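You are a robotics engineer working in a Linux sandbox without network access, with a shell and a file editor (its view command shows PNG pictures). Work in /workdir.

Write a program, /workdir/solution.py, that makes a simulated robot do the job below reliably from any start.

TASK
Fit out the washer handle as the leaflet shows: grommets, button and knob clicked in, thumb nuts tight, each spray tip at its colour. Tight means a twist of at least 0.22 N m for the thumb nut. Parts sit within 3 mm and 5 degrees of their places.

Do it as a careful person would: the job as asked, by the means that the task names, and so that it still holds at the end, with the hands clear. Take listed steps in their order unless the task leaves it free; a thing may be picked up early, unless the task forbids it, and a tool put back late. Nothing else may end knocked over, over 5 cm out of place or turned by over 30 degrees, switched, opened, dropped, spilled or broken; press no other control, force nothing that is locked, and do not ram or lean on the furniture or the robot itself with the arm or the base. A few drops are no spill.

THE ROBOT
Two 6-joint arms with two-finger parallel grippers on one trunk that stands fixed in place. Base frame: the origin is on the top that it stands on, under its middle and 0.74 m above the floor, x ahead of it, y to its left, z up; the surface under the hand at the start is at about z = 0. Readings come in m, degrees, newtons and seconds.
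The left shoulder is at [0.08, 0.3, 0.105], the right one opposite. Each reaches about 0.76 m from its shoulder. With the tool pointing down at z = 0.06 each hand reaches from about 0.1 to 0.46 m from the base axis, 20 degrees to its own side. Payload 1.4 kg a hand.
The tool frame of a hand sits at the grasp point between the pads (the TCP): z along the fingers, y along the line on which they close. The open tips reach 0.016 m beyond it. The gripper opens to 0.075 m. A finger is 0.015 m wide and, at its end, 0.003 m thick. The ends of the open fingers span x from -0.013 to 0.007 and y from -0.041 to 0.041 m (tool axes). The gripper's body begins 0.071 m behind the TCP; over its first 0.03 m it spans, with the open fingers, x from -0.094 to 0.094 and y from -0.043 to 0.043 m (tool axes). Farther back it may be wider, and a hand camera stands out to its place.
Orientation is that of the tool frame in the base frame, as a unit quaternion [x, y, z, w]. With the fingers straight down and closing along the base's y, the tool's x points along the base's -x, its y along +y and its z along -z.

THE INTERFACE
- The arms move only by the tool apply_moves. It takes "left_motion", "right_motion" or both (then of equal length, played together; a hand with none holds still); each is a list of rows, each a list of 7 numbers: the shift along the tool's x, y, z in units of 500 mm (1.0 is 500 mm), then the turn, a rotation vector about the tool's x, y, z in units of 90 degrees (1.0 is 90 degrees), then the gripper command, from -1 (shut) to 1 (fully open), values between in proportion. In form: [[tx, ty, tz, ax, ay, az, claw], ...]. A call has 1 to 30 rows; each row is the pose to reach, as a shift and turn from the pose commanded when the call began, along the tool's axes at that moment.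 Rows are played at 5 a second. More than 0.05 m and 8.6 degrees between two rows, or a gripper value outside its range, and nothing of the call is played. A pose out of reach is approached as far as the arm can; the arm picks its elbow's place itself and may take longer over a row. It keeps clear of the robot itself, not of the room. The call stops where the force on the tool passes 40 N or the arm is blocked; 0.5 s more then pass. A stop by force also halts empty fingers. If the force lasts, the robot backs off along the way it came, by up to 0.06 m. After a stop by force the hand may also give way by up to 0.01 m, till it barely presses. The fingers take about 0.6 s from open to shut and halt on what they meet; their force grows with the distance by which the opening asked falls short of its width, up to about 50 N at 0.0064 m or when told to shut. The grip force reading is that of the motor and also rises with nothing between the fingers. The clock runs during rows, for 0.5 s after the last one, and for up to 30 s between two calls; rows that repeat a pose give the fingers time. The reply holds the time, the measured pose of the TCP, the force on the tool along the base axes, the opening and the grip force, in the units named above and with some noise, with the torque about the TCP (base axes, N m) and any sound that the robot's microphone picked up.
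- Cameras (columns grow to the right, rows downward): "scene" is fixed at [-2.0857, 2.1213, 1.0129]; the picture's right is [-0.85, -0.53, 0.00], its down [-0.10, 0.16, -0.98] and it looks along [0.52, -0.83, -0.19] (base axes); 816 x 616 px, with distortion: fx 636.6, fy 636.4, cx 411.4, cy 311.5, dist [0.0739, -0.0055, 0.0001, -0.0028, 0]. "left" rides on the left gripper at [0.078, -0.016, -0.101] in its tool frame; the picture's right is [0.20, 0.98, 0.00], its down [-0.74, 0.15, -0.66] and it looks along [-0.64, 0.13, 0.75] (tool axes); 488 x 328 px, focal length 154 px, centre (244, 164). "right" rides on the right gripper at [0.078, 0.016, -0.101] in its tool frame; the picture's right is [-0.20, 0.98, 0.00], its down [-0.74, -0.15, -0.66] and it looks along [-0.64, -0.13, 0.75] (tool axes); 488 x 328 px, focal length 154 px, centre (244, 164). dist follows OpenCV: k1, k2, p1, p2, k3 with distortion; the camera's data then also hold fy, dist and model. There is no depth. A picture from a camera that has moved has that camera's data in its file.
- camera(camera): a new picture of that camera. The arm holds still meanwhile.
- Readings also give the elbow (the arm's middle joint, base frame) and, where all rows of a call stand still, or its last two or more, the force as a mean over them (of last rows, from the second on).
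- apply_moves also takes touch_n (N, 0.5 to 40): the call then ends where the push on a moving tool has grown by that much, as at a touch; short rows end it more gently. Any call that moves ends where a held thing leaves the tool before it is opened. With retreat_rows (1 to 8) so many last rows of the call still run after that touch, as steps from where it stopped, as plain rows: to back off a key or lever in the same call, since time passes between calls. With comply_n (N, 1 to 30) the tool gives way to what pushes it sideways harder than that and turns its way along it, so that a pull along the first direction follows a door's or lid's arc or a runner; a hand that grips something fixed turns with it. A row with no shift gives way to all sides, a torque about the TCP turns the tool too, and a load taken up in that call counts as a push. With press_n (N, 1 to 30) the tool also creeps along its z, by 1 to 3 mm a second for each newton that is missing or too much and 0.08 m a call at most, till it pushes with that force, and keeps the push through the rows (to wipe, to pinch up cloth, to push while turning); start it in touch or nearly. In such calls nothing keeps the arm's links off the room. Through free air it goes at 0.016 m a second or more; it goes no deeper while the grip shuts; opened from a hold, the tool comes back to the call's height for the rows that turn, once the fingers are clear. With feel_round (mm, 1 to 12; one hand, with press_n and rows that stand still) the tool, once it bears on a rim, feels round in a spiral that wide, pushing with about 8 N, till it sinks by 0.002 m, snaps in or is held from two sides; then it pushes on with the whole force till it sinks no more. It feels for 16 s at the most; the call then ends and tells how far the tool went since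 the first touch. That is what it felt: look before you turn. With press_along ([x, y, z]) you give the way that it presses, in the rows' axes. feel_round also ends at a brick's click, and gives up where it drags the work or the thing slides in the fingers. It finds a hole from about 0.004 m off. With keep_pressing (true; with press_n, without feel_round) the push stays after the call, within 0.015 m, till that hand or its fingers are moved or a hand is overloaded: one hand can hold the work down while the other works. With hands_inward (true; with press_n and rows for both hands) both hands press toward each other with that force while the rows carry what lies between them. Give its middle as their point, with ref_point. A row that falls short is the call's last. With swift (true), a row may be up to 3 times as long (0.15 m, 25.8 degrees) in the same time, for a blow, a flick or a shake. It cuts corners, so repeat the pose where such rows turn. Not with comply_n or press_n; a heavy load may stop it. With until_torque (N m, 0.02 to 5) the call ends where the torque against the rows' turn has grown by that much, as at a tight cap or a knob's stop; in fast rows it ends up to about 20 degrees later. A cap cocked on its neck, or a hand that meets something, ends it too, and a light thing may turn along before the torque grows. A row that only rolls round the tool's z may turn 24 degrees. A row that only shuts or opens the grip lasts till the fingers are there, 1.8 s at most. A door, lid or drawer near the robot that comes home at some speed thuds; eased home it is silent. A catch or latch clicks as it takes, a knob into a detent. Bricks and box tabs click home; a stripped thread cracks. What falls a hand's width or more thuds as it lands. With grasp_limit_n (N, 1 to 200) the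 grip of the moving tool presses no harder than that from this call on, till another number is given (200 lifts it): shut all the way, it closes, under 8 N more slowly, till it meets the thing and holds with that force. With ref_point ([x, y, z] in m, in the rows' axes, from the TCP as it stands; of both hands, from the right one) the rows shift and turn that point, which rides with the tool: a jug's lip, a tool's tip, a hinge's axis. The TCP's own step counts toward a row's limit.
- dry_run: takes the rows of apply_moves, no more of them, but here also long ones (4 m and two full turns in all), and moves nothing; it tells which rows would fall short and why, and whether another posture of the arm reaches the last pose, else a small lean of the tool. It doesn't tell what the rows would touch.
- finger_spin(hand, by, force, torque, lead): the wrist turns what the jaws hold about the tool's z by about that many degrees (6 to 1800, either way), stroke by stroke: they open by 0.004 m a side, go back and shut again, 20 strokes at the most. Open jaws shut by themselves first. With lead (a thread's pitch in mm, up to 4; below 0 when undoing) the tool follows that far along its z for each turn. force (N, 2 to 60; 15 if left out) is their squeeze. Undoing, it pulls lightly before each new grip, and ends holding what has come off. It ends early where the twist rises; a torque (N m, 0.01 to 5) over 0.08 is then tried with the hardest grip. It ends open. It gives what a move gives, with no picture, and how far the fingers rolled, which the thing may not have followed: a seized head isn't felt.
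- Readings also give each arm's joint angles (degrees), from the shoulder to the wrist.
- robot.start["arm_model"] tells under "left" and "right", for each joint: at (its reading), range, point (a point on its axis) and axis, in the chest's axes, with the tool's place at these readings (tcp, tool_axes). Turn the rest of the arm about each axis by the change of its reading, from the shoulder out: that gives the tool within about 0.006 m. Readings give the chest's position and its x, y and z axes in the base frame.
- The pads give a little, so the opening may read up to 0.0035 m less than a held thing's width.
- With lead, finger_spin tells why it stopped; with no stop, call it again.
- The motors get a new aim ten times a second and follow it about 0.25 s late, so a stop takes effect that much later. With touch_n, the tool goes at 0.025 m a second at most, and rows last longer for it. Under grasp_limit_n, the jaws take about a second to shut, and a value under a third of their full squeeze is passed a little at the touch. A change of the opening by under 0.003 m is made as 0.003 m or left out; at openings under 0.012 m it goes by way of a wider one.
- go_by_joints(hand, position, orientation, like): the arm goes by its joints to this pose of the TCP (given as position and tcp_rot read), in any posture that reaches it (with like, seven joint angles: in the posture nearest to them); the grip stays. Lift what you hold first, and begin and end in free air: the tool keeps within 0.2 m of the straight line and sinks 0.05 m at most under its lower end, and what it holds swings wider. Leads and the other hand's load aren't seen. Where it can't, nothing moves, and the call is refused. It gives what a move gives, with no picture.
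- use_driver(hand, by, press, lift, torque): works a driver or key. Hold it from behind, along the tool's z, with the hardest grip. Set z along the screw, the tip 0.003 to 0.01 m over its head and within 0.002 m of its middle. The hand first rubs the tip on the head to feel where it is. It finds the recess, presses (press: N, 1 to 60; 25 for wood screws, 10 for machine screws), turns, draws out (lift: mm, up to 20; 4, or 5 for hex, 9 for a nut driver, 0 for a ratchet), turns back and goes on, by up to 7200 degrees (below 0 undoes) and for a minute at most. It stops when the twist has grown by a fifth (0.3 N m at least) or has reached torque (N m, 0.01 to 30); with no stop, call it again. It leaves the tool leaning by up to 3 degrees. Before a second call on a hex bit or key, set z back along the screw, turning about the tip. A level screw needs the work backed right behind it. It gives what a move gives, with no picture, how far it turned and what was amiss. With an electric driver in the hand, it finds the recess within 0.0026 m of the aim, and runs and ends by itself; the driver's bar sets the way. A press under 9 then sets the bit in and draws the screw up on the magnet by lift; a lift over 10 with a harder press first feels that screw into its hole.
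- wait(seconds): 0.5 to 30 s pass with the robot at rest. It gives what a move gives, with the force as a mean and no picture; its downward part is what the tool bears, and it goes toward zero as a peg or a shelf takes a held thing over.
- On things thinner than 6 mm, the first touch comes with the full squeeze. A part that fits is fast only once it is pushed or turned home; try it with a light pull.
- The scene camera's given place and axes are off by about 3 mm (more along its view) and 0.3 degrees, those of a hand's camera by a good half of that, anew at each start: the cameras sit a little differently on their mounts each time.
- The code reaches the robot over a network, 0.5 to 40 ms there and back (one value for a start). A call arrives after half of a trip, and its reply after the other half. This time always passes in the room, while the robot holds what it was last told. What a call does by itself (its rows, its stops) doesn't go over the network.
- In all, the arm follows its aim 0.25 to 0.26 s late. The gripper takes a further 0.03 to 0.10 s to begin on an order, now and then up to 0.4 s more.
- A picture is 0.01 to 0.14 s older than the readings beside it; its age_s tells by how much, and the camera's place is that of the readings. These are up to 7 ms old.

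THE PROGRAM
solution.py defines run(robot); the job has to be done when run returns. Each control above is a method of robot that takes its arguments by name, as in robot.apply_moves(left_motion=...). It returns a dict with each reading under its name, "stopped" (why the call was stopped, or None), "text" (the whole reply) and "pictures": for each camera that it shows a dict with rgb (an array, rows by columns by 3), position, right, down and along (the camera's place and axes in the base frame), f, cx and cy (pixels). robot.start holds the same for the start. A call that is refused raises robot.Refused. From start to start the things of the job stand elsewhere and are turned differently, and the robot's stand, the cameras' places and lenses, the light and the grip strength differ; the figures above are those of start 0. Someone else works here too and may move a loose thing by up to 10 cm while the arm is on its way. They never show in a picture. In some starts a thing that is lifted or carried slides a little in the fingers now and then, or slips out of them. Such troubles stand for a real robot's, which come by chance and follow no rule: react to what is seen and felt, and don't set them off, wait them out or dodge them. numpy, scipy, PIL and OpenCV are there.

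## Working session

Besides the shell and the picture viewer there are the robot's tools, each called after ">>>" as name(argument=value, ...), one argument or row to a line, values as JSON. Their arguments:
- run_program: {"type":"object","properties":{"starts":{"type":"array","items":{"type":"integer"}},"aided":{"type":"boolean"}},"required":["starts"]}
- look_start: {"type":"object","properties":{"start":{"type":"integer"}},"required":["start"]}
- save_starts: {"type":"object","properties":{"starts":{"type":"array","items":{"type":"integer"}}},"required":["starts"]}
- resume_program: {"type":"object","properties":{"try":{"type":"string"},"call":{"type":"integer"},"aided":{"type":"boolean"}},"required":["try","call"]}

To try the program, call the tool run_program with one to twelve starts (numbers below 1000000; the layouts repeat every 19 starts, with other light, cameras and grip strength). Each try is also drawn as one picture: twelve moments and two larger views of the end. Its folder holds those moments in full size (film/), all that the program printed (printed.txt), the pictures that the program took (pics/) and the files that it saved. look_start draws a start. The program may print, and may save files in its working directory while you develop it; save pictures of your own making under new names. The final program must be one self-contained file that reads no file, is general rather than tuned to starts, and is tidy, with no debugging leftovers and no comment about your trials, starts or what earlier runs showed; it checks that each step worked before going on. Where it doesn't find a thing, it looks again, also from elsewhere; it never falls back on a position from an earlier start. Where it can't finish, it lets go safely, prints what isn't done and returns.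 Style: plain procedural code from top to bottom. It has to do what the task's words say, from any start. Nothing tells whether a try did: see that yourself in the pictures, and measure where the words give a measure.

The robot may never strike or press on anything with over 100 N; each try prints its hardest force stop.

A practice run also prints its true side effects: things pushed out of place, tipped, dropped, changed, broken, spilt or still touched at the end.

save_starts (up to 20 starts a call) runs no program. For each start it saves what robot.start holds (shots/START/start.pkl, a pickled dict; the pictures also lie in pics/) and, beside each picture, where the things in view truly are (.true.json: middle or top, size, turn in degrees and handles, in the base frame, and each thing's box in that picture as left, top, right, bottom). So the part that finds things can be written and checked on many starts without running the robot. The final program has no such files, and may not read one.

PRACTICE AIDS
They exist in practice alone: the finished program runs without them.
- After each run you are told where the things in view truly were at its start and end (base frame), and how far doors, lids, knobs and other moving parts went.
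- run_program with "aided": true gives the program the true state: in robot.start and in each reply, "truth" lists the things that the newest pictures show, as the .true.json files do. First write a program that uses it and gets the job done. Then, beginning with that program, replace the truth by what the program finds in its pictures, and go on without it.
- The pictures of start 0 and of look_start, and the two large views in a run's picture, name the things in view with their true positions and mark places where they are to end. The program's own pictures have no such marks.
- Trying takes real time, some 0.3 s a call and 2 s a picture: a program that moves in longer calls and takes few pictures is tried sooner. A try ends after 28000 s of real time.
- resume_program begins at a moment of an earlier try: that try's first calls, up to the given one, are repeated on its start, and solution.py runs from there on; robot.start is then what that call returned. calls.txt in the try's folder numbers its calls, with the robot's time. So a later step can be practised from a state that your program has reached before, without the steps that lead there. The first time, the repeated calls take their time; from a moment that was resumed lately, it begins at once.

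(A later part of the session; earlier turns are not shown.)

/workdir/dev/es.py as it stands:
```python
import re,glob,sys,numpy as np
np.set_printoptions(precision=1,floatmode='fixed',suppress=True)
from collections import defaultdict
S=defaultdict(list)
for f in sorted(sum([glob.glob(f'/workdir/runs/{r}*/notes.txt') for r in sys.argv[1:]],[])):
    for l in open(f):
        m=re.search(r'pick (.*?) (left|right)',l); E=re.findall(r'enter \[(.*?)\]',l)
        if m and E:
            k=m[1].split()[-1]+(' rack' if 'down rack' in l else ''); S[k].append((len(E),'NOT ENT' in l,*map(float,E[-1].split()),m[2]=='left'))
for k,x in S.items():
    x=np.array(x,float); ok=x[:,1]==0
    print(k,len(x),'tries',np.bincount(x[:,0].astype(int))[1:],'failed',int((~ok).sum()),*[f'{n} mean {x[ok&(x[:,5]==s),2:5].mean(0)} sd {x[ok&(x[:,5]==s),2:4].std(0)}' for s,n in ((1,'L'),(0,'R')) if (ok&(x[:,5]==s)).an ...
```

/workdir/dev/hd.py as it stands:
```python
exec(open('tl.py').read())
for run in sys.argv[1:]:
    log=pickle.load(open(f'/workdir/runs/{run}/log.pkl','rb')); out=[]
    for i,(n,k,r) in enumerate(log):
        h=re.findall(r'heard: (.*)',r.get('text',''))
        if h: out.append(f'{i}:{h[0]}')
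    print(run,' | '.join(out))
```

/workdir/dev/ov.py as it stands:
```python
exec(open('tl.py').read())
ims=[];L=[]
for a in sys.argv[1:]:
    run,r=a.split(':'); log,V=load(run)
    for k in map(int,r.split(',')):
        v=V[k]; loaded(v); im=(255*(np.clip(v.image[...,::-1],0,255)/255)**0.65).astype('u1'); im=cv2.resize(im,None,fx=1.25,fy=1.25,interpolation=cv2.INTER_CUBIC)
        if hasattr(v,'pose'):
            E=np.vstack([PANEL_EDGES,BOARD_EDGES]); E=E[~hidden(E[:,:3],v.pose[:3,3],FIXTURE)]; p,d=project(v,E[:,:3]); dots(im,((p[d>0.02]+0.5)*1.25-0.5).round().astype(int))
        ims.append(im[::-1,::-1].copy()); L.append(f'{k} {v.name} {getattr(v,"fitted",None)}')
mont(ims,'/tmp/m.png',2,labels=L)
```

>>> run_program(
  starts=[57,59,61,63,64,65,67,70,71,72],
  aided=true,
)

```text
start 57: the program ran to its end; ended at 1692 s after 1053 calls; force stops 0; side effects: none; picture: runs/027_start57/film.png
truly, at the start (base frame, m): washer handle middle [0.289, 0.24, 0.037], turned -90.0 degrees; spray tip middle [0.26, -0.1, 0.033], turned -90.0 degrees; spray tip middle [0.36, -0.1, 0.033], turned -90.0 degrees; spray tip middle [0.341, -0.137, 0.029], turned 57.0 degrees; spray tip middle [0.21, -0.1, 0.033], turned -90.0 degrees; hose hook middle [0.07, 0.601, 0.016], turned -71.0 degrees; gun holder middle [0.246, 0.671, 0.039], turned -31.0 degrees; tip cleaner middle [0.287, -0.061, 0.033], turned 85.0 degrees; grommet middle [0.225, -0.02, 0.02], turned -90.0 degrees; grommet middle [0.428, -0.066, 0.02], turned 51.0 degrees; thumb nut middle [0.177, 0.551, 0.021], turned 11.0 degrees; thumb nut middle [0.266, 0.553, 0.021], turned -134.0 degrees; stop button middle [0.361, 0.576, 0.024], turned 117.0 degrees; soap knob middle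 [0.406, 0.652, 0.021], turned 64.0 degrees; handle panel leaflet middle [0.563, 0.258, 0.133], turned -91.0 degrees; handle board middle [0.285, 0.24, 0.016], turned -90.0 degrees
truly, at the end (base frame, m): washer handle middle [0.287, 0.24, 0.037], turned -90.0 degrees; spray tip middle [0.323, 0.34, 0.055], turned -6.0 degrees; spray tip middle [0.323, 0.29, 0.055], turned -37.0 degrees; spray tip middle [0.323, 0.24, 0.055], turned 118.0 degrees; spray tip middle [0.324, 0.191, 0.055], turned 115.0 degrees; spray tip middle [0.324, 0.141, 0.055], turned -54.0 degrees; hose hook middle [0.235, 0.384, 0.073], turned -90.0 degrees; gun holder middle [0.227, 0.095, 0.072], turned -90.0 degrees; tip cleaner middle [0.223, 0.175, 0.049], turned 117.0 degrees; grommet middle [0.324, 0.14, 0.047], turned -109.0 degrees; grommet middle [0.324, 0.24, 0.047], turned -28.0 degrees; grommet middle [0.323, 0.29, 0.047], turned -7.0 degrees; grommet middle [0.323, 0.34, 0.047], turned 9.0 degrees; grommet middle [0.324, 0.19, 0.047], turned 115.0 degrees; thumb nut middle [0.203, 0.385, 0.063], turned -59.0 degrees; thumb nut middle [0.204, 0.095, 0.063], turned 54.0 degrees
All parts are fitted.
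VERDICT ['stop button unseen', 'soap knob unseen'] {'pick ': 20, 'enter ': 18, 'NO PLAN': 1, 'STOP': 1, 'UNFIT': 2, 'stock': 6, 'examine': 10}
cpu 182 wall 2890 MB 219

start 59: the program ran to its end; ended at 1775 s after 1197 calls; force stops 0; side effects: none; picture: runs/027_start59/film.png
truly, at the start (base frame, m): washer handle middle [0.339, 0.09, 0.037], turned -90.0 degrees; spray tip middle [0.321, -0.293, 0.029], turned 120.0 degrees; spray tip middle [0.41, -0.25, 0.033], turned -90.0 degrees; spray tip middle [0.197, -0.228, 0.032], turned -58.0 degrees; spray tip middle [0.393, -0.293, 0.029], turned 90.0 degrees; hose hook middle [0.134, 0.469, 0.028], turned 170.0 degrees; gun holder middle [0.383, 0.35, 0.038], turned -90.0 degrees; tip cleaner middle [0.511, -0.147, 0.021], turned -26.0 degrees; grommet middle [0.215, -0.15, 0.02], turned 176.0 degrees; grommet middle [0.328, -0.21, 0.02], turned 2.0 degrees; grommet middle [0.395, -0.17, 0.02], turned -90.0 degrees; grommet middle [0.447, -0.208, 0.02], turned 127.0 degrees; thumb nut middle [0.242, 0.4, 0.021], turned 43.0 degrees; thumb nut middle [0.331, 0.454, 0.021], turned -81.0 degrees; stop button middle [0.365, 0.516, 0.024], turned 8.0 degrees; soap knob middle [0.462, 0.375, 0.021], turned 119.0 degrees
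truly, at the end (base frame, m): washer handle middle [0.338, 0.091, 0.037], turned -90.0 degrees; spray tip middle [0.374, 0.141, 0.055], turned -64.0 degrees; spray tip middle [0.374, 0.091, 0.055], turned -12.0 degrees; spray tip middle [0.374, 0.041, 0.055], turned 35.0 degrees; spray tip middle [0.374, -0.009, 0.055], turned -62.0 degrees; hose hook middle [0.287, 0.236, 0.073], turned -90.0 degrees; gun holder middle [0.278, -0.053, 0.072], turned -90.0 degrees; tip cleaner middle [0.274, 0.026, 0.049], turned -83.0 degrees; grommet middle [0.374, 0.091, 0.047], turned -143.0 degrees; grommet middle [0.374, 0.041, 0.047], turned 94.0 degrees; grommet middle [0.374, -0.009, 0.047], turned 88.0 degrees; thumb nut middle [0.255, 0.236, 0.063], turned -4.0 degrees; thumb nut middle [0.254, -0.054, 0.063], turned -173.0 degrees; soap knob middle [0.274, 0.091, 0.056], turned 74.0 degrees; blue tray middle [0.195, 0.53, -0.196], turned -90.0 degrees; folded orange t-shirt middle [0.193, -0.321, -0.17], turned -179.0 degrees
All parts are fitted.
VERDICT [] {'pick ': 24, 'enter ': 33, 'NOT ENT': 1, 'NO WAY': 2, 'OFF': 6, 'SLIP': 3, 'UNFIT': 3, 'stock': 3, 'examine': 10}
cpu 163 wall 3131 MB 466

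start 61: the program ran to its end; ended at 1687 s after 1195 calls; force stops 0; side effects: none; picture: runs/027_start61/film.png
truly, at the start (base frame, m): washer handle middle [0.339, 0.14, 0.037], turned -90.0 degrees; spray tip middle [0.336, -0.238, 0.029], turned -67.0 degrees; spray tip middle [0.382, -0.234, 0.029], turned -3.0 degrees; spray tip middle [0.365, -0.173, 0.029], turned 71.0 degrees; hose hook middle [0.232, 0.433, 0.04], turned 103.0 degrees; gun holder middle [0.443, 0.387, 0.038], turned -89.0 degrees; tip cleaner middle [0.439, -0.268, 0.033], turned -172.0 degrees; grommet middle [0.275, -0.12, 0.02], turned -90.0 degrees; grommet middle [0.335, -0.12, 0.02], turned -90.0 degrees; grommet middle [0.4, -0.094, 0.02], turned 92.0 degrees; grommet middle [0.446, -0.144, 0.02], turned -160.0 degrees; thumb nut middle [0.274, 0.527, 0.021], turned -164.0 degrees; thumb nut middle [0.339, 0.504, 0.021], turned 22.0 degrees; stop button middle [0.361, 0.589, 0.013], turned -127.0 degrees; soap knob middle [0.493, 0.528, 0.021], turned 146.0 degrees; orange t-shirt middle [0.616, -0.234, 0.046], its own corners (two of the hem, then the upper outer ends) [[0.518, -0.191, 0.002], [0.55, -0.21, 0.001], [0.52, -0.274, 0.03], [0.52, -0.259, 0.004]], the middle of its top edge [0.675, -0.255, 0.079], 12% lying open
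truly, at the end (base frame, m): washer handle middle [0.337, 0.141, 0.037], turned -90.0 degrees; spray tip middle [0.373, 0.241, 0.055], turned 28.0 degrees; spray tip middle [0.374, 0.191, 0.055], turned 13.0 degrees; spray tip middle [0.374, 0.141, 0.055], turned -149.0 degrees; spray tip middle [0.374, 0.091, 0.055], turned 40.0 degrees; hose hook middle [0.286, 0.286, 0.073], turned -90.0 degrees; gun holder middle [0.277, -0.004, 0.072], turned -90.0 degrees; tip cleaner middle [0.273, 0.075, 0.049], turned -108.0 degrees; grommet middle [0.374, 0.041, 0.047], turned 162.0 degrees; grommet middle [0.374, 0.141, 0.047], turned -54.0 degrees; grommet middle [0.374, 0.191, 0.047], turned -42.0 degrees; grommet middle [0.374, 0.241, 0.047], turned 148.0 degrees; grommet middle [0.374, 0.091, 0.047], turned -137.0 degrees; thumb nut middle [0.254, -0.004, 0.063], turned 75.0 degrees; thumb nut middle [0.254, 0.286, 0.063], turned -60.0 degrees; stop button middle [0.274, 0.206, 0.048], turned 157.0 degrees
All parts are fitted.
VERDICT ['stop button unseen', 'soap knob unseen'] {'pick ': 22, 'enter ': 32, 'NOT ENT': 1, 'OFF': 11, 'SLIP': 2, 'UNFIT': 3, 'stock': 1, 'examine': 7}
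cpu 127 wall 2955 MB 458

start 63: the program ran to its end; ended at 1335 s after 886 calls; force stops 0; side effects: none; picture: runs/027_start63/film.png
truly, at the start (base frame, m): washer handle middle [0.339, 0.09, 0.037], turned -90.0 degrees; spray tip middle [0.332, -0.291, 0.029], turned -64.0 degrees; spray tip middle [0.396, -0.296, 0.029], turned -59.0 degrees; spray tip middle [0.36, -0.25, 0.033], turned -90.0 degrees; hose hook middle [0.289, 0.507, 0.04], turned 62.0 degrees; gun holder middle [0.487, 0.506, 0.038], turned 95.0 degrees; tip cleaner middle [0.467, -0.332, 0.019], turned 9.0 degrees; grommet middle [0.335, -0.17, 0.02], turned -90.0 degrees; grommet middle [0.395, -0.17, 0.02], turned -90.0 degrees; grommet middle [0.479, -0.169, 0.02], turned -143.0 degrees; thumb nut middle [0.212, 0.378, 0.021], turned 162.0 degrees; thumb nut middle [0.31, 0.41, 0.021], turned 25.0 degrees; stop button middle [0.378, 0.433, 0.024], turned -116.0 degrees; soap knob middle [0.442, 0.331, 0.021], turned -91.0 degrees; orange t-shirt middle [0.616, -0.284, 0.046], its own corners (two of the hem, then the upper outer ends) [[0.518, -0.241, 0.002], [0.55, -0.26, 0.001], [0.52, -0.324, 0.03], [0.52, -0.309, 0.004]], the middle of its top edge [0.675, -0.305, 0.079], 12% lying open; handle board middle [0.335, 0.09, 0.016], turned -90.0 degrees
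truly, at the end (base frame, m): washer handle middle [0.338, 0.091, 0.037], turned -90.0 degrees; spray tip middle [0.375, 0.191, 0.055], turned -13.0 degrees; spray tip middle [0.375, 0.141, 0.055], turned 4.0 degrees; spray tip middle [0.374, 0.041, 0.055], turned -56.0 degrees; hose hook middle [0.287, 0.236, 0.073], turned -90.0 degrees; gun holder middle [0.277, -0.053, 0.072], turned -89.0 degrees; tip cleaner middle [0.274, 0.027, 0.049], turned -156.0 degrees; grommet middle [0.374, -0.009, 0.047], turned 1.0 degrees; grommet middle [0.375, 0.191, 0.047], turned -42.0 degrees; grommet middle [0.375, 0.141, 0.047], turned -70.0 degrees; grommet middle [0.375, 0.091, 0.047], turned -60.0 degrees; grommet middle [0.374, 0.041, 0.047], turned 68.0 degrees; thumb nut middle [0.255, 0.237, 0.063], turned 122.0 degrees; thumb nut middle [0.254, -0.053, 0.063], turned -109.0 degrees; soap knob middle [0.275, 0.092, 0.056], turned -138.0 degrees; blue tray middle [0.195, 0.53, -0.196], turned -90.0 degrees
All parts are fitted.
VERDICT ['soap knob unseen'] {'pick ': 19, 'enter ': 18, 'STOP': 1, 'OFF': 3, 'SLIP': 1, 'UNFIT': 7, 'stock': 2, 'examine': 4}
cpu 79 wall 2467 MB 439

start 64: the program ran to its end; ended at 1557 s after 1048 calls; force stops 0; side effects: none; picture: runs/027_start64/film.png
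truly, at the start (base frame, m): washer handle middle [0.339, 0.09, 0.037], turned -90.0 degrees; spray tip middle [0.302, -0.21, 0.029], turned -11.0 degrees; spray tip middle [0.382, -0.22, 0.029], turned -49.0 degrees; spray tip middle [0.161, -0.261, 0.017], turned 5.0 degrees; spray tip middle [0.34, -0.295, 0.029], turned 10.0 degrees; hose hook middle [0.204, 0.39, 0.04], turned -99.0 degrees; gun holder middle [0.368, 0.52, 0.038], turned 177.0 degrees; tip cleaner middle [0.406, -0.308, 0.033], turned -125.0 degrees; grommet middle [0.275, -0.17, 0.02], turned -90.0 degrees; grommet middle [0.335, -0.17, 0.02], turned -90.0 degrees; grommet middle [0.392, -0.144, 0.02], turned -4.0 degrees; grommet middle [0.455, -0.17, 0.02], turned -90.0 degrees; thumb nut middle [0.212, 0.46, 0.021], turned -156.0 degrees; thumb nut middle [0.294, 0.537, 0.016], turned 178.0 degrees; stop button middle [0.326, 0.422, 0.024], turned 103.0 degrees; soap knob middle [0.418, 0.333, 0.021], turned 37.0 degrees
truly, at the end (base frame, m): washer handle middle [0.338, 0.091, 0.037], turned -91.0 degrees; spray tip middle [0.375, 0.191, 0.055], turned 23.0 degrees; spray tip middle [0.374, 0.141, 0.055], turned -72.0 degrees; spray tip middle [0.373, -0.009, 0.055], turned -51.0 degrees; hose hook middle [0.288, 0.237, 0.073], turned -91.0 degrees; gun holder middle [0.275, -0.052, 0.072], turned -91.0 degrees; tip cleaner middle [0.274, 0.027, 0.049], turned -62.0 degrees; grommet middle [0.374, 0.041, 0.047], turned -4.0 degrees; grommet middle [0.375, 0.191, 0.047], turned -43.0 degrees; grommet middle [0.375, 0.141, 0.047], turned -44.0 degrees; grommet middle [0.373, -0.009, 0.047], turned 128.0 degrees; grommet middle [0.374, 0.091, 0.047], turned -47.0 degrees; thumb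 nut middle [0.256, 0.237, 0.063], turned 121.0 degrees; thumb nut middle [0.253, -0.053, 0.063], turned 73.0 degrees; soap knob middle [0.274, 0.092, 0.056], turned -7.0 degrees; blue tray middle [0.195, 0.53, -0.196], turned -90.0 degrees
All parts are fitted.
VERDICT ['stop button unseen', 'soap knob unseen'] {'pick ': 22, 'enter ': 22, 'NOT ENT': 1, 'NO WAY': 1, 'STOP': 2, 'OFF': 6, 'UNFIT': 2, 'stock': 2, 'examine': 7}
cpu 91 wall 2635 MB 594

start 65: the program ran to its end; ended at 1437 s after 958 calls; force stops 0; side effects: none; picture: runs/027_start65/film.png
truly, at the start (base frame, m): washer handle middle [0.337, 0.095, 0.037], turned -89.0 degrees; spray tip middle [0.318, -0.282, 0.029], turned -22.0 degrees; spray tip middle [0.447, -0.292, 0.029], turned 158.0 degrees; spray tip middle [0.213, -0.294, 0.029], turned 150.0 degrees; spray tip middle [0.361, -0.224, 0.033], turned -26.0 degrees; hose hook middle [0.269, 0.351, 0.04], turned -92.0 degrees; gun holder middle [0.486, 0.394, 0.038], turned 3.0 degrees; tip cleaner middle [0.413, -0.342, 0.021], turned 116.0 degrees; grommet middle [0.267, -0.163, 0.02], turned -179.0 degrees; grommet middle [0.369, -0.184, 0.02], turned 175.0 degrees; grommet middle [0.419, -0.203, 0.02], turned -90.0 degrees; grommet middle [0.486, -0.154, 0.02], turned -159.0 degrees; thumb nut middle [0.151, 0.436, 0.009], turned 45.0 degrees; thumb nut middle [0.299, 0.466, 0.021], turned 128.0 degrees; stop button middle [0.354, 0.511, 0.024], turned -94.0 degrees; soap knob middle [0.399, 0.338, 0.021], turned -56.0 degrees
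truly, at the end (base frame, m): washer handle middle [0.336, 0.096, 0.037], turned -90.0 degrees; spray tip middle [0.372, 0.197, 0.055], turned 11.0 degrees; spray tip middle [0.372, 0.146, 0.055], turned -137.0 degrees; spray tip middle [0.373, 0.047, 0.055], turned 77.0 degrees; spray tip middle [0.373, -0.003, 0.055], turned -72.0 degrees; hose hook middle [0.284, 0.241, 0.073], turned -89.0 degrees; gun holder middle [0.276, -0.049, 0.072], turned -89.0 degrees; tip cleaner middle [0.273, 0.03, 0.049], turned -178.0 degrees; grommet middle [0.374, -0.003, 0.047], turned 143.0 degrees; grommet middle [0.373, 0.097, 0.047], turned 165.0 degrees; grommet middle [0.373, 0.047, 0.047], turned -107.0 degrees; thumb nut middle [0.252, 0.241, 0.063], turned 1.0 degrees; thumb nut middle [0.254, -0.049, 0.063], turned -1.0 degrees; soap knob middle [0.273, 0.096, 0.056], turned -123.0 degrees; folded orange t-shirt middle [0.193, -0.321, -0.17], turned -179.0 degrees; blue tray middle [0.195, 0.53, -0.196], turned -90.0 degrees
All parts are fitted.
VERDICT ['stop button unseen', 'soap knob unseen'] {'pick ': 26, 'enter ': 19, 'OFF': 3, 'UNFIT': 2, 'stock': 2, 'examine': 11}
cpu 88 wall 2483 MB 463

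start 67: the program ran to its end; ended at 1359 s after 974 calls; force stops 0; side effects: none; picture: runs/027_start67/film.png
truly, at the start (base frame, m): washer handle middle [0.339, 0.19, 0.037], turned -90.0 degrees; spray tip middle [0.418, -0.195, 0.029], turned 166.0 degrees; spray tip middle [0.36, -0.15, 0.033], turned -90.0 degrees; spray tip middle [0.26, -0.15, 0.033], turned -90.0 degrees; hose hook middle [0.105, 0.487, 0.028], turned -89.0 degrees; gun holder middle [0.416, 0.47, 0.038], turned 86.0 degrees; tip cleaner middle [0.389, -0.245, 0.021], turned -57.0 degrees; grommet middle [0.18, -0.098, 0.02], turned -133.0 degrees; grommet middle [0.335, -0.07, 0.02], turned -90.0 degrees; grommet middle [0.395, -0.07, 0.02], turned -90.0 degrees; grommet middle [0.474, -0.047, 0.02], turned 5.0 degrees; thumb nut middle [0.205, 0.573, 0.021], turned -38.0 degrees; thumb nut middle [0.318, 0.581, 0.021], turned -173.0 degrees; stop button middle [0.402, 0.632, 0.013], turned 53.0 degrees; soap knob middle [0.504, 0.508, 0.016], turned 30.0 degrees; handle board middle [0.335, 0.19, 0.016], turned -90.0 degrees
truly, at the end (base frame, m): washer handle middle [0.338, 0.191, 0.037], turned -90.0 degrees; spray tip middle [0.375, 0.241, 0.055], turned -143.0 degrees; spray tip middle [0.374, 0.191, 0.055], turned -34.0 degrees; spray tip middle [0.374, 0.141, 0.055], turned -51.0 degrees; spray tip middle [0.374, 0.091, 0.055], turned -54.0 degrees; hose hook middle [0.288, 0.336, 0.073], turned -91.0 degrees; gun holder middle [0.276, 0.047, 0.072], turned -90.0 degrees; tip cleaner middle [0.273, 0.126, 0.049], turned -10.0 degrees; grommet middle [0.374, 0.091, 0.047], turned -98.0 degrees; grommet middle [0.374, 0.191, 0.047],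 turned -50.0 degrees; grommet middle [0.375, 0.241, 0.047], turned -56.0 degrees; grommet middle [0.374, 0.141, 0.047], turned -32.0 degrees; thumb nut middle [0.255, 0.337, 0.063], turned -116.0 degrees; stop button middle [0.275, 0.257, 0.048], turned -28.0 degrees; soap knob middle [0.274, 0.192, 0.056], turned -17.0 degrees; handle board middle [0.335, 0.19, 0.016], turned -90.0 degrees
All parts are fitted.
VERDICT ['stop button unseen', 'soap knob unseen'] {'pick ': 19, 'enter ': 23, 'STOP': 1, 'OFF': 7, 'UNFIT': 2, 'stock': 2, 'examine': 4}
cpu 72 wall 2364 MB 580

start 70: the program ran to its end; ended at 1510 s after 1036 calls; force stops 0; side effects: none; picture: runs/027_start70/film.png
truly, at the start (base frame, m): washer handle middle [0.339, 0.19, 0.037], turned -90.0 degrees; spray tip middle [0.345, -0.197, 0.029], turned -119.0 degrees; spray tip middle [0.41, -0.15, 0.033], turned -90.0 degrees; spray tip middle [0.382, -0.196, 0.029], turned -2.0 degrees; hose hook middle [0.252, 0.452, 0.04], turned 88.0 degrees; gun holder middle [0.468, 0.61, 0.038], turned 83.0 degrees; tip cleaner middle [0.484, -0.178, 0.033], turned -169.0 degrees; grommet middle [0.335, -0.07, 0.02], turned -90.0 degrees; grommet middle [0.409, -0.055, 0.02], turned 134.0 degrees; grommet middle [0.455, -0.07, 0.02], turned -90.0 degrees; thumb nut middle [0.222, 0.596, 0.021], turned -92.0 degrees; thumb nut middle [0.304, 0.589, 0.021], turned 118.0 degrees; stop button middle [0.351, 0.658, 0.012], turned 129.0 degrees; soap knob middle [0.489, 0.515, 0.021], turned -167.0 degrees; handle board middle [0.335, 0.19, 0.016], turned -90.0 degrees; handle panel leaflet middle [0.615, 0.201, 0.133], turned -89.0 degrees
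truly, at the end (base frame, m): washer handle middle [0.338, 0.192, 0.037], turned -90.0 degrees; hose hook middle [0.287, 0.337, 0.073], turned -90.0 degrees; gun holder middle [0.276, 0.047, 0.072], turned -90.0 degrees; tip cleaner middle [0.273, 0.126, 0.049], turned 174.0 degrees; thumb nut middle [0.255, 0.337, 0.063], turned 61.0 degrees; soap knob middle [0.274, 0.192, 0.056], turned 132.0 degrees; handle board middle [0.335, 0.19, 0.016], turned -90.0 degrees; blue tray middle [0.195, 0.63, -0.196], turned -90.0 degrees
All parts are fitted.
VERDICT [] {'pick ': 22, 'enter ': 20, 'OFF': 6, 'UNFIT': 4, 'stock': 1, 'examine': 7}
cpu 97 wall 2696 MB 456

start 71: the program ran to its end; ended at 1394 s after 999 calls; force stops 0; side effects: none; picture: runs/027_start71/film.png
truly, at the start (base frame, m): washer handle middle [0.339, 0.04, 0.037], turned -90.0 degrees; spray tip middle [0.301, -0.266, 0.029], turned 60.0 degrees; spray tip middle [0.417, -0.347, 0.029], turned 87.0 degrees; spray tip middle [0.352, -0.344, 0.029], turned 64.0 degrees; hose hook middle [0.196, 0.305, 0.04], turned 103.0 degrees; gun holder middle [0.3, 0.434, 0.038], turned 90.0 degrees; tip cleaner middle [0.365, -0.389, 0.033], turned 11.0 degrees; grommet middle [0.275, -0.22, 0.02], turned -90.0 degrees; grommet middle [0.352, -0.214, 0.02], turned -90.0 degrees; grommet middle [0.412, -0.241, 0.02], turned -159.0 degrees; grommet middle [0.485, -0.242, 0.02], turned 42.0 degrees; thumb nut middle [0.187, 0.406, 0.021], turned 176.0 degrees; thumb nut middle [0.29, 0.38, 0.021], turned -90.0 degrees; stop button middle [0.377, 0.428, 0.024], turned 119.0 degrees; soap knob middle [0.537, 0.314, 0.009], turned -140.0 degrees; orange t-shirt middle [0.616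, -0.334, 0.046], its own corners (two of the hem, then the upper outer ends) [[0.518, -0.291, 0.002], [0.55, -0.31, 0.001], [0.52, -0.374, 0.03], [0.52, -0.359, 0.004]], the middle of its top edge [0.675, -0.355, 0.079], 12% lying open
truly, at the end (base frame, m): washer handle middle [0.338, 0.042, 0.037], turned -90.0 degrees; spray tip middle [0.374, 0.092, 0.055], turned 135.0 degrees; spray tip middle [0.374, -0.059, 0.055], turned -47.0 degrees; hose hook middle [0.287, 0.187, 0.073], turned -90.0 degrees; gun holder middle [0.276, -0.102, 0.072], turned -91.0 degrees; tip cleaner middle [0.273, -0.023, 0.049], turned 98.0 degrees; grommet middle [0.374, -0.058, 0.047], turned -73.0 degrees; grommet middle [0.374, 0.042, 0.047], turned -73.0 degrees; grommet middle [0.375, 0.092, 0.047], turned -60.0 degrees; grommet middle [0.374, -0.008, 0.047], turned -99.0 degrees; grommet middle [0.375, 0.142, 0.047], turned 92.0 degrees; thumb nut middle [0.254, -0.103, 0.063], turned 3.0 degrees; thumb nut middle [0.255, 0.187, 0.063], turned -125.0 degrees; stop button middle [0.275, 0.107, 0.048], turned 55.0 degrees; soap knob middle [0.274, 0.042, 0.056], turned -4.0 degrees; folded orange t-shirt middle [0.193, -0.371, -0.17], turned -179.0 degrees
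All parts are fitted.
VERDICT ['soap knob unseen'] {'pick ': 20, 'enter ': 24, 'OFF': 8, 'SLIP': 3, 'UNFIT': 3, 'stock': 1, 'examine': 5}
cpu 74 wall 2410 MB 600

start 72: the program ran to its end; ended at 1222 s after 843 calls; force stops 0; side effects: none; picture: runs/027_start72/film.png
truly, at the start (base frame, m): washer handle middle [0.339, -0.01, 0.037], turned -90.0 degrees; spray tip middle [0.302, -0.383, 0.029], turned -39.0 degrees; spray tip middle [0.41, -0.35, 0.033], turned -90.0 degrees; spray tip middle [0.392, -0.398, 0.029], turned -144.0 degrees; gun holder middle [0.449, 0.282, 0.038], turned 161.0 degrees; tip cleaner middle [0.34, -0.289, 0.033], turned -57.0 degrees; grommet middle [0.291, -0.296, 0.02], turned 106.0 degrees; grommet middle [0.338, -0.248, 0.02], turned 6.0 degrees; grommet middle [0.398, -0.295, 0.02], turned 111.0 degrees; grommet middle [0.468, -0.317, 0.02], turned -127.0 degrees; thumb nut middle [0.2, 0.416, 0.021], turned -30.0 degrees; thumb nut middle [0.328, 0.412, 0.021], turned -42.0 degrees; stop button middle [0.403, 0.407, 0.024], turned -21.0 degrees; soap knob middle [0.486, 0.38, 0.021], turned 148.0 degrees; orange t-shirt middle [0.616, -0.384, 0.046], its own corners (two of the hem, then the upper outer ends) [[0.518, -0.341, 0.002], [0.55, -0.36, 0.001], [0.52, -0.424, 0.03], [0.52, -0.409, 0.004]], the middle of its top edge [0.675, -0.405, 0.079], 12% lying open; handle board middle [0.335, -0.01, 0.016], turned -90.0 degrees
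truly, at the end (base frame, m): washer handle middle [0.338, -0.009, 0.037], turned -90.0 degrees; spray tip middle [0.374, 0.091, 0.055], turned 74.0 degrees; spray tip middle [0.375, 0.041, 0.055], turned -44.0 degrees; spray tip middle [0.374, -0.009, 0.055], turned -60.0 degrees; spray tip middle [0.374, -0.059, 0.055], turned -96.0 degrees; spray tip middle [0.373, -0.109, 0.055], turned -44.0 degrees; hose hook middle [0.288, 0.137, 0.073], turned -90.0 degrees; gun holder middle [0.277, -0.154, 0.072], turned -91.0 degrees; tip cleaner middle [0.273, -0.074, 0.049], turned -7.0 degrees; grommet middle [0.373, -0.109, 0.047], turned 149.0 degrees; grommet middle [0.374, -0.059, 0.047], turned -175.0 degrees; thumb nut middle [0.253, -0.153, 0.063], turned 172.0 degrees; soap knob middle [0.274, -0.008, 0.056], turned 87.0 degrees; folded orange t-shirt middle [0.193, -0.421, -0.17], turned -179.0 degrees; folded orange t-shirt middle [0.198, -0.415, -0.189], turned 179.0 degrees; blue tray middle [0.195, 0.43, -0.196], turned -90.0 degrees
All parts are fitted.
VERDICT [] {'pick ': 17, 'enter ': 20, 'OFF': 3, 'SLIP': 1, 'UNFIT': 2, 'stock': 1, 'examine': 2}
cpu 55 wall 2213 MB 216
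```

```bash
cd /workdir/dev; python hd.py $(cd ../runs; ls -d 027*); python es.py 027; for s in 57 59 61 63 64 65 67 70 71 72; do echo "== $s"; grep -h "NO WAY\|NOT ENT\|STOP\|NO PLAN\|GONE\|SLIP" ../runs/027_start$s/notes.txt | sed 's/hand 0\.[0-9]* //g; s/; the commanded pose is now the measured one//' | cut -c1-520; done
```

```text
027_start57 101:snap | 135:snap | 166:snap | 210:snap | 247:snap | 285:snap | 333:snap
027_start59 107:snap | 275:snap | 316:snap | 355:snap | 434:snap | 474:snap | 499:snap
027_start61 102:snap | 145:snap | 183:snap | 248:snap | 294:snap | 355:snap | 381:snap
027_start63 100:snap | 129:snap | 171:snap | 222:snap | 265:snap | 313:snap | 340:snap
027_start64 112:snap | 157:snap | 301:snap | 341:snap | 437:snap | 475:snap | 502:snap
027_start65 136:snap | 173:snap | 207:snap | 239:snap | 283:snap | 355:snap | 382:snap
027_start67 103:snap | 166:snap | 300:snap | 331:snap | 372:snap | 422:snap | 468:snap
027_start70 113:snap | 154:snap | 196:snap | 229:snap | 267:snap | 374:snap | 399:snap
027_start71 137:snap | 179:snap | 220:snap | 287:snap | 328:snap | 360:snap | 446:snap
027_start72 110:snap | 149:snap | 192:snap | 229:snap | 260:snap | 299:snap | 323:snap
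grommet 51 tries [40  4  2  3  0  0  1  1] failed 1 L mean [-0.0 -0.2 -5.2] sd [0.8 0.4] R mean [-0.0 -0.1 -4.9] sd [0.6 0.5]
button 10 tries [10] failed 0 L mean [-0.3  0.1 -9.3] sd [0.6 0.3]
knob 10 tries [10] failed 0 L mean [ 0.2 -0.2 -9.1] sd [0.2 0.7]
hook 10 tries [9 1] failed 0 L mean [-1.0 -0.1 -8.4] sd [0.3 0.3]
holder 11 tries [10  1] failed 0 L mean [ 0.2  0.2 -7.0] sd [0.4 0.5]
nut 20 tries [20] failed 0 L mean [ 0.1 -0.0 -6.2] sd [0.6 0.4] R mean [ 0.2 -0.7 -5.6] sd [0.0 0.0]
tip 50 tries [46  4] failed 0 L mean [ -0.5   0.3 -10.1] sd [0.6 0.5] R mean [-0.2 -0.6 -8.0] sd [0.6 0.4]
cleaner 10 tries [8 0 2] failed 0 L mean [  0.4   0.2 -13.4] sd [0.0 0.0] R mean [ -0.1  -0.3 -10.4] sd [0.4 0.7]
tip rack 5 tries [4 0 0 0 0 0 0 0 0 0 1] failed 1 R mean [ -0.9   1.6 -10.3] sd [0.3 1.8]
== 57
#324 v74 pick soap knob left 1.9 lean16 0.85 [0.1 1.9 -0.1] e [-0.3 -0.2 -0.9] w28.1 grip 0.77 [-0.9 -0.2 -0.1] enter [0.2 0.3 -10.3] t3.4 4:0.2 9:-0.4 13:-1.2 STOP left hand out of reach, approached as far as the arm can: row 1 (row 1: the arm would meet the robot's body; short by 0.008 m and 2.0 degrees)
#520 v141 NO PLAN gun holder examine gun holder 0.43 [-33.7 -135.5 54.7] t156
== 59
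#231 v54 pick grommet right 3.7 lean24 0.86 [-0.4 -0.4 -0.2] e [-0.8 -0.5 1.1] w23.3 grip 0.72 [-0.1 0.9 -0.0] [0.3 -0.3 0.5] 0 wide [0.2 0.2 1.7] 1 enter [1.1 -2.2 -1.3] t2.6 [0.1 0.3 1.4] 0 [0.1 -0.0 4.7] 1 SLIP enter [-0.6 -1.9 0.3] t0.7 enter [0.2 0.2 0.2] t1.0 wide enter [-0.4 0.2 0.0] t1.4 wide enter [0.9 -1.4 1.0] t1.3 OFF 1.1 OFF 2.1 wide enter [-0.8 -1.7 0.0] t1.2 enter [0.4 1.1 -2.4] t1.3 wide enter [-0.0 -0.9 -0.1] t1.3 NOT ENTERED 2.5 down 1 0.0 [-176.0 -85.6 1.9] t12 0.4 hand 0.59
#346 v78 pick grommet right 2.1 lean0 0.80 [-0.4 -0.4 -0.1] e [-1.0 0.3 0.2] w23.8 grip 0.70 [-0.1 -0.0 -0.0] [-0.1 -0.3 -3.3] 1 SLIP enter [0.0 -0.1 -3.2] t0.8 2:-0.5
#370 v83 pick grommet right 1.3 lean8 0.85 [0.2 0.1 -0.2] e [-0.7 -0.1 -0.4] w23.6 grip 0.61 [-1.1 -0.2 -0.1] GONE
#883 v159 pick red spray tip right 5.8 lean40 0.79 [-0.6 -0.1 -0.2] e [0.5 -0.9 -0.2] w19.2 grip 0.77 [0.8 0.1 0.1] wide enter [1.8 -2.2 -0.2] t0.2 enter [0.2 -1.4 -1.6] t0.4 wide [-0.0 0.0 -4.0] 0 SLIP urged [-0.6 -1.0 -19.7] 4:-3.3 8:-2.2
#979 v188 pick green spray tip left 13.1 lean34 0.86 [-0.4 0.2 0.0] e [-0.5 1.1 -1.0] w19.4 wide grip 0.83 [0.4 -0.3 -0.0] down rack 0 [-102.4 -340.9 16.0] t0 3.5 NO WAY to enter down rack 0 [-102.4 -340.9 16.0] t0 5.5 NO WAY to enter down 0 1.0 [-176.0 4.2 4.8] t72 0.7 hand 0.83
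== 61
#936 v169 pick red spray tip left 7.1 lean40 0.83 [0.6 0.7 0.1] e [0.6 0.3 -1.3] w17.2 wide grip 0.34 [-0.2 0.8 -0.2] enter [0.9 0.4 -1.5] t0.8 wide urged [1.0 0.7 -1.5] enter [2.2 -0.3 -1.1] t0.7 wide urged [2.2 -0.1 -1.3] enter [2.6 -0.3 -1.3] t1.1 wide urged [2.9 -0.3 -1.3] enter [1.9 -1.7 -0.5] t1.0 enter [0.6 -0.8 -1.1] t1.1 wide urged [0.9 -1.1 -1.1] enter [-2.3 -0.2 -1.3] t1.4 urged [-2.0 -0.3 -1.4] enter [1.6 -0.8 -1.3] t1.0 wide urged [1.8 -1.0 -1.3] enter [0.2 -1.3 -1.4] t0.9 wide urged [0.5 -1.5 -1.4] NO
== 63
#256 v65 pick grommet right 1.3 lean8 0.82 [0.0 0.2 -0.0] e [0.2 0.2 -0.5] w23.6 grip 0.76 [0.5 -0.3 -0.0] STOP stopped in row 1 (right hand): the held thing left the tool enter [-0.2 -0.1 -6.0] t0.9 2:-1.7
#716 v127 pick red spray tip right 5.8 lean40 0.89 [-0.5 -0.1 0.1] e [-1.0 -0.0 0.6] w19.3 grip 0.73 [-0.2 -0.4 -0.1] wide enter [1.7 -0.7 -0.7] t0.4 enter [0.0 -1.5 -1.6] t0.4 wide [-0.0 -0.0 -3.7] 0 SLIP urged [-0.9 -1.8 -19.2] 4:-3.8 8:-2.6
== 64
#104 v30 pick grommet left 3.1 lean24 0.90 [0.0 0.0 -0.1] e [-0.5 1.0 -0.8] w23.5 grip 0.76 [0.4 -0.9 0.1] STOP stopped in row 2 (left hand): the held thing left the tool [-0.1 0.0 -0.7] 1 enter [1.4 -1.1 -4.9] t0.7 2:-0.0
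#230 v48 pick grommet right 3.3 lean16 0.88 [0.1 0.0 -0.0] e [-0.6 -0.2 -1.1] w23.8 grip 0.64 [0.5 2.6 0.2] OFF 3.8 OFF 4.2 OFF 15.4 OFF 1.2 OFF 6.1 NOT ENTERED 2.5 down 0 0.0 [-176.0 -109.6 1.9] t12 0.3 GONE
#348 v79 NO WAY to pick
#372 v83 pick grommet right 18.7 lean18 0.85 [0.4 0.3 0.0] e [-0.7 -0.9 0.0] STOP stopped in row 2 (right hand): the held thing left the tool w23.4 grip 0.85 [-1.7 -0.6 -0.1] down 2 1.0 [-176.0 -127.5 15.0] t96 2.6 UNFIT 134 0.40 hand 0.31
== 65
== 67
#458 v104 pick soap knob left 6.6 lean14 0.84 [0.4 0.5 -0.2] e [0.9 0.3 0.1] w28.5 grip 0.87 [2.1 -0.6 0.1] enter [0.3 -2.2 -10.2] t3.3 4:-2.8 STOP left hand out of reach, approached as far as the arm can: row 1 (row 1: the arm would meet the robot's body; short by 0.037 m and 7.0 degrees)
== 70
== 71
#168 v43 pick grommet right 3.0 lean24 0.92 [-0.1 0.1 -0.1] e [-0.7 0.1 -0.1] w23.8 grip 0.79 [-0.5 -0.0 -0.1] [0.1 -0.2 -4.0] 1 SLIP enter [2.0 0.7 -7.2] t0.7 2:-2.9
#208 v50 pick grommet right 1.8 lean16 0.91 [-0.2 0.1 -0.1] e [-0.7 0.6 -1.1] w23.5 grip 0.84 [-0.2 -0.1 -0.1] [-0.1 -0.5 -1.8] 0 [0.1 -0.2 -2.6] 1 SLIP enter [-0.5 -0.6 -6.0] t1.7 2:-1.8
#319 v71 pick grommet right 1.2 lean8 0.83 [-0.1 0.2 -0.0] e [-0.1 -0.0 -0.3] w23.8 grip 0.70 [-0.0 -0.0 -0.0] [-0.0 0.2 -6.1] 1 SLIP OFF 1.5 enter [-0.4 -0.3 -4.5] t0.8 2:-1.1
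== 72
#140 v38 pick grommet right 1.8 lean16 0.86 [-0.0 0.1 -0.1] e [0.2 0.7 0.7] w23.3 grip 0.72 [0.1 0.1 -0.0] [-0.0 -0.0 2.5] 1 SLIP enter [0.9 -1.1 -4.1] t0.7 2:-1.1
```

View /workdir/runs/027_start70/film.png

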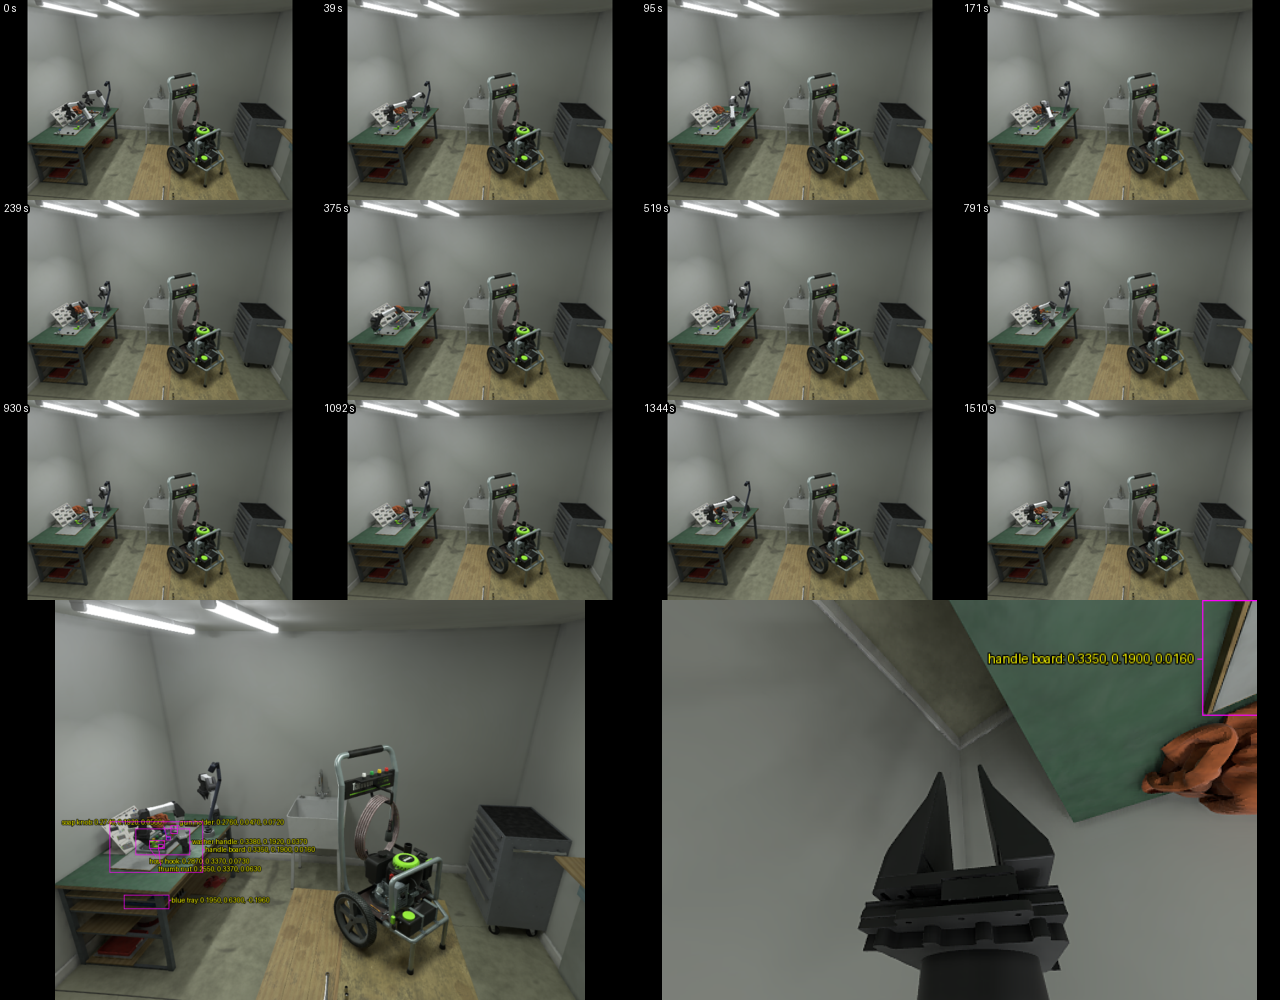

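```bash
cd /workdir; sed 's/hand 0\.[0-9]* //g; s/; the commanded pose is now the measured one//' runs/027_start57/notes.txt | awk -F'[# ]' '$2>=330 && $2<=700' | cut -c1-420; echo; sed 's/hand 0\.[0-9]* //g; s/; the commanded pose is now the measured one//' runs/027_start64/notes.txt | awk -F'[# ]' '$2>=150 && $2<=440' | cut -c1-420; cat dev/pv.py dev/show.py
```

```text
#336 v76 seen1 0.85 [-0.0 -0.0 1.2] t0 push 5:0.1 11:-0.5 snap6 16:-1.9
#336 v76 == soap knob True 474
#341 v78 UNFIT 8 0.00 wide examine hose hook 0.93 [-195.2 360.8 16.3] t90
#356 v81 pick hose hook left 12.6 lean34 0.78 [-0.5 -0.4 -0.4] e [-0.5 0.4 -0.1] w28.9 grip 0.85 [1.0 -0.6 0.1] down 0 0.0 [100.0 333.0 12.0] t0 4.2 hand 0.76
#380 v86 pick hose hook left 2.1 lean0 0.91 [-0.6 -3.5 -0.2] e [0.6 0.5 -1.1] w29.3 grip 0.89 [0.2 1.0 -0.0] enter [-1.2 -0.5 -10.0] t2.7 4:-1.0 hand 0.76
#381 v87 seen1 0.80 [-1.0 -0.4 -0.3] t1
#381 v87 == hose hook True 537
#385 v89 examine gun holder 0.37 [-26.7 433.4 24.8] t1
#397 v94 wide stock 5 missing []
#401 v96 examine gun holder 0.88 [-19.2 431.0 39.7] t19
#426 v102 pick gun holder left 2.9 lean13 0.89 [-0.1 0.2 0.1] e [0.1 -0.8 -0.9] w44.5 grip 0.28 [-1.2 -0.3 -0.1] [-0.2 0.4 -0.9] 2 [-0.3 0.5 -0.8] 2 enter [0.8 -0.7 -2.0] t0.7 [-0.1 0.3 -0.9] 2 urged [3.6 0.5 -7.4] 4:3.2 wide [-0.2 0.5 -0.4] 1
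#439 v107 seen1 0.30 [0.1 -0.1 2.8] t1 seen2 0.31 [-0.1 -0.1 17.1] t2 examine gun holder 0.36 [-34.1 -173.8 72.1] t1
#451 v112 stock 5 missing ['gun holder']
#483 v125 stock 13 missing []
#487 v127 examine gun holder 0.36 [-24.4 -163.3 53.2] t150
#498 v132 stock 5 missing []
#502 v134 examine gun holder 0.35 [-19.4 -140.2 73.2] t1
#516 v139 wide stock 5 missing []
#520 v141 NO PLAN gun holder examine gun holder 0.43 [-33.7 -135.5 54.7] t156
#530 v144 pick gun holder left 47.4 lean56 0.26 [-0.5 -1.7 -0.8] examine gun holder 0.89 [-5.0 -134.4 79.2] t11
#551 v149 pick gun holder left 1.0 lean3 0.87 [-0.2 0.3 -0.5] e [0.3 0.4 -0.3] w42.9 grip 0.85 [0.3 -0.1 -0.1] enter [-0.4 0.7 -8.8] t1.6 4:-0.1 hand 0.75
#552 v150 seen1 0.78 [-0.2 0.3 -0.4] t1
#552 v150 == gun holder True 939
#574 v154 pick thumb nut left 0.7 lean0 0.90 [0.0 0.4 0.1] e [-1.0 0.0 0.9] w32.4 grip 0.84 [-0.3 -0.1 0.0] [0.4 -0.1 0.8] 0 enter [-0.8 -0.1 -5.5] t2.7 4:1.6

#160 v39 seen1 0.84 [0.0 0.1 0.8] t1 push 5:1.8 11:-1.2 snap1 16:-2.8
#160 v39 == grommet True 251
#230 v48 pick grommet right 3.3 lean16 0.88 [0.1 0.0 -0.0] e [-0.6 -0.2 -1.1] w23.8 grip 0.64 [0.5 2.6 0.2] OFF 3.8 OFF 4.2 OFF 15.4 OFF 1.2 OFF 6.1 NOT ENTERED 2.5 down 0 0.0 [-176.0 -109.6 1.9] t12 0.3 GONE
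#236 v51 realign 3 [0.5 -0.3] -0.04
#248 v57 stock 6 missing []
#294 v68 pick grommet right 2.8 lean24 0.89 [0.1 0.3 -0.1] e [-0.4 -0.6 0.9] w23.8 grip 0.75 [0.3 0.5 0.0] [0.3 -0.1 0.6] 1 enter [2.3 -0.6 -0.9] t0.9 [0.3 -0.1 0.6] 1 enter [-0.5 -0.5 -1.0] t1.1 [0.2 0.0 0.7] 1 enter [0.9 1.3 -1.9] t1.4 enter [-0.7 0.9 -3.6] t1.5 2:-2.5
#304 v70 seen1 0.83 [0.1 -0.0 0.7] t0 push 5:-2.3 11:-2.5 snap2 16:-5.7
#304 v70 == grommet True 420
#331 v75 pick grommet left 1.5 lean8 0.84 [0.2 0.1 -0.0] e [-0.7 0.5 0.8] w22.6 grip 0.76 [0.2 0.6 -0.1] enter [-0.1 -0.9 -5.3] t1.6 2:-1.3
#344 v77 seen1 0.83 [-0.1 -0.1 0.5] t1 push 5:0.8 11:-1.1 snap3 16:-2.2
#344 v77 == grommet True 467
#348 v79 examine grommet 0.85 [-149.2 -126.0 13.3] t143
#348 v79 NO WAY to pick
#372 v83 pick grommet right 18.7 lean18 0.85 [0.4 0.3 0.0] e [-0.7 -0.9 0.0] STOP stopped in row 2 (right hand): the held thing left the tool w23.4 grip 0.85 [-1.7 -0.6 -0.1] down 2 1.0 [-176.0 -127.5 15.0] t96 2.6 UNFIT 134 0.40 hand 0.31
#376 v85 examine grommet 0.85 [-176.6 -126.6 10.8] t60
#392 v86 pick grommet left 4.6 lean44 0.61 [-0.2 -1.0 -0.0] e [-4.5 3.4 -4.1]
#397 v88 examine grommet 0.82 [-180.4 -141.6 7.2] t0
#430 v95 pick grommet right 1.4 lean8 0.88 [-0.2 0.9 -0.0] e [-0.0 -0.7 0.5] w23.8 grip 0.75 [0.1 1.0 0.0] enter [-0.7 0.9 -1.3] t0.5 enter [-0.3 -0.2 -6.1] t1.0 2:-1.6
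#440 v97 seen1 0.83 [0.0 0.0 0.9] t1 push 5:-1.6 11:-1.9 snap4 16:-3.4
#440 v97 == grommet True 620
from harness import *
import glob,re
def pics(run):
    F=[f for f in glob.glob(f'/workdir/runs/{run}/pics/*t.png')]
    return sorted(F,key=lambda f:(int(os.path.basename(f).split('_')[0]),f))[2:]
if __name__=='__main__':
    ims=[];L=[]
    for a in sys.argv[1:]:
        run,r=a.split(':'); lo,hi=map(int,r.split('-')); F=pics(run)
        for k in range(lo,hi+1):
            im=cv2.imread(F[k])[::-1,::-1]; im=im[40:220,124:364]; im=(255*(im/255)**0.6).astype('u1')
            ims.append(cv2.resize(im,None,fx=1.6,fy=1.6,interpolation=cv2.INTER_CUBIC)); L.append(f'{run[-1]} v{k}')
    mont(ims,'/tmp/m.png',4,labels=L)
from harness import *; library(globals())
KINDS={k.name:k for k in TIPS+[CLEANER,GROMMET,NUT,BUTTON,KNOB,HOOK,HOLDER]}
def tiles(run,lo,hi,tags=None,n=170):
    ims=[];L=[]
    for v in light_views(run)[lo:hi+1]:
        for tag,name,T in getattr(v,'fits',[]):
            if tags and tag not in tags and name not in tags: continue
            loaded(v); k=KINDS[name]; c=apply(T,k.middle)
            p,d=project(v,c); r=max(int((k.radius*1.25+0.012)*v.f/d),12); x,y=np.rint(p).astype(int); s=n/(2*r)
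            M=np.array([[-s,0,n/2+s*x],[0,-s,n/2+s*y]],float); im=cv2.warpAffine(v.image,M,(n,n),flags=cv2.INTER_CUBIC); im=(255*(np.clip(im[...,::-1],0,255)/255)**0.65).astype('u1').copy()
            e,_=outline(v,k,T,FIXTURE); P=project(v,apply(T,e[::2,:3]))[0]@M[:,:2].T+M[:,2]; dots(im,(P-0.5).round().astype(int)); ims.append(im); L.append(f'{run.split("start")[1]}:{v.k} {tag}'); v.image=None
    return ims,L
if __name__=='__main__':
    ims=[];L=[]
    for a in sys.argv[1:]:
        run,r,*tags=a.split(':'); a,b=tiles(run,*map(int,r.split('-')),tags); ims+=a; L+=b
    mont(ims[:54],'/tmp/m.png',9,labels=L)
```

```bash
cd /workdir/dev; python show.py 027_start57:86-150 027_start64:48-96; cp /tmp/m.png /tmp/m1.png; python ov.py 027_start57:88,102,104,106
```

```text
(no output)
```

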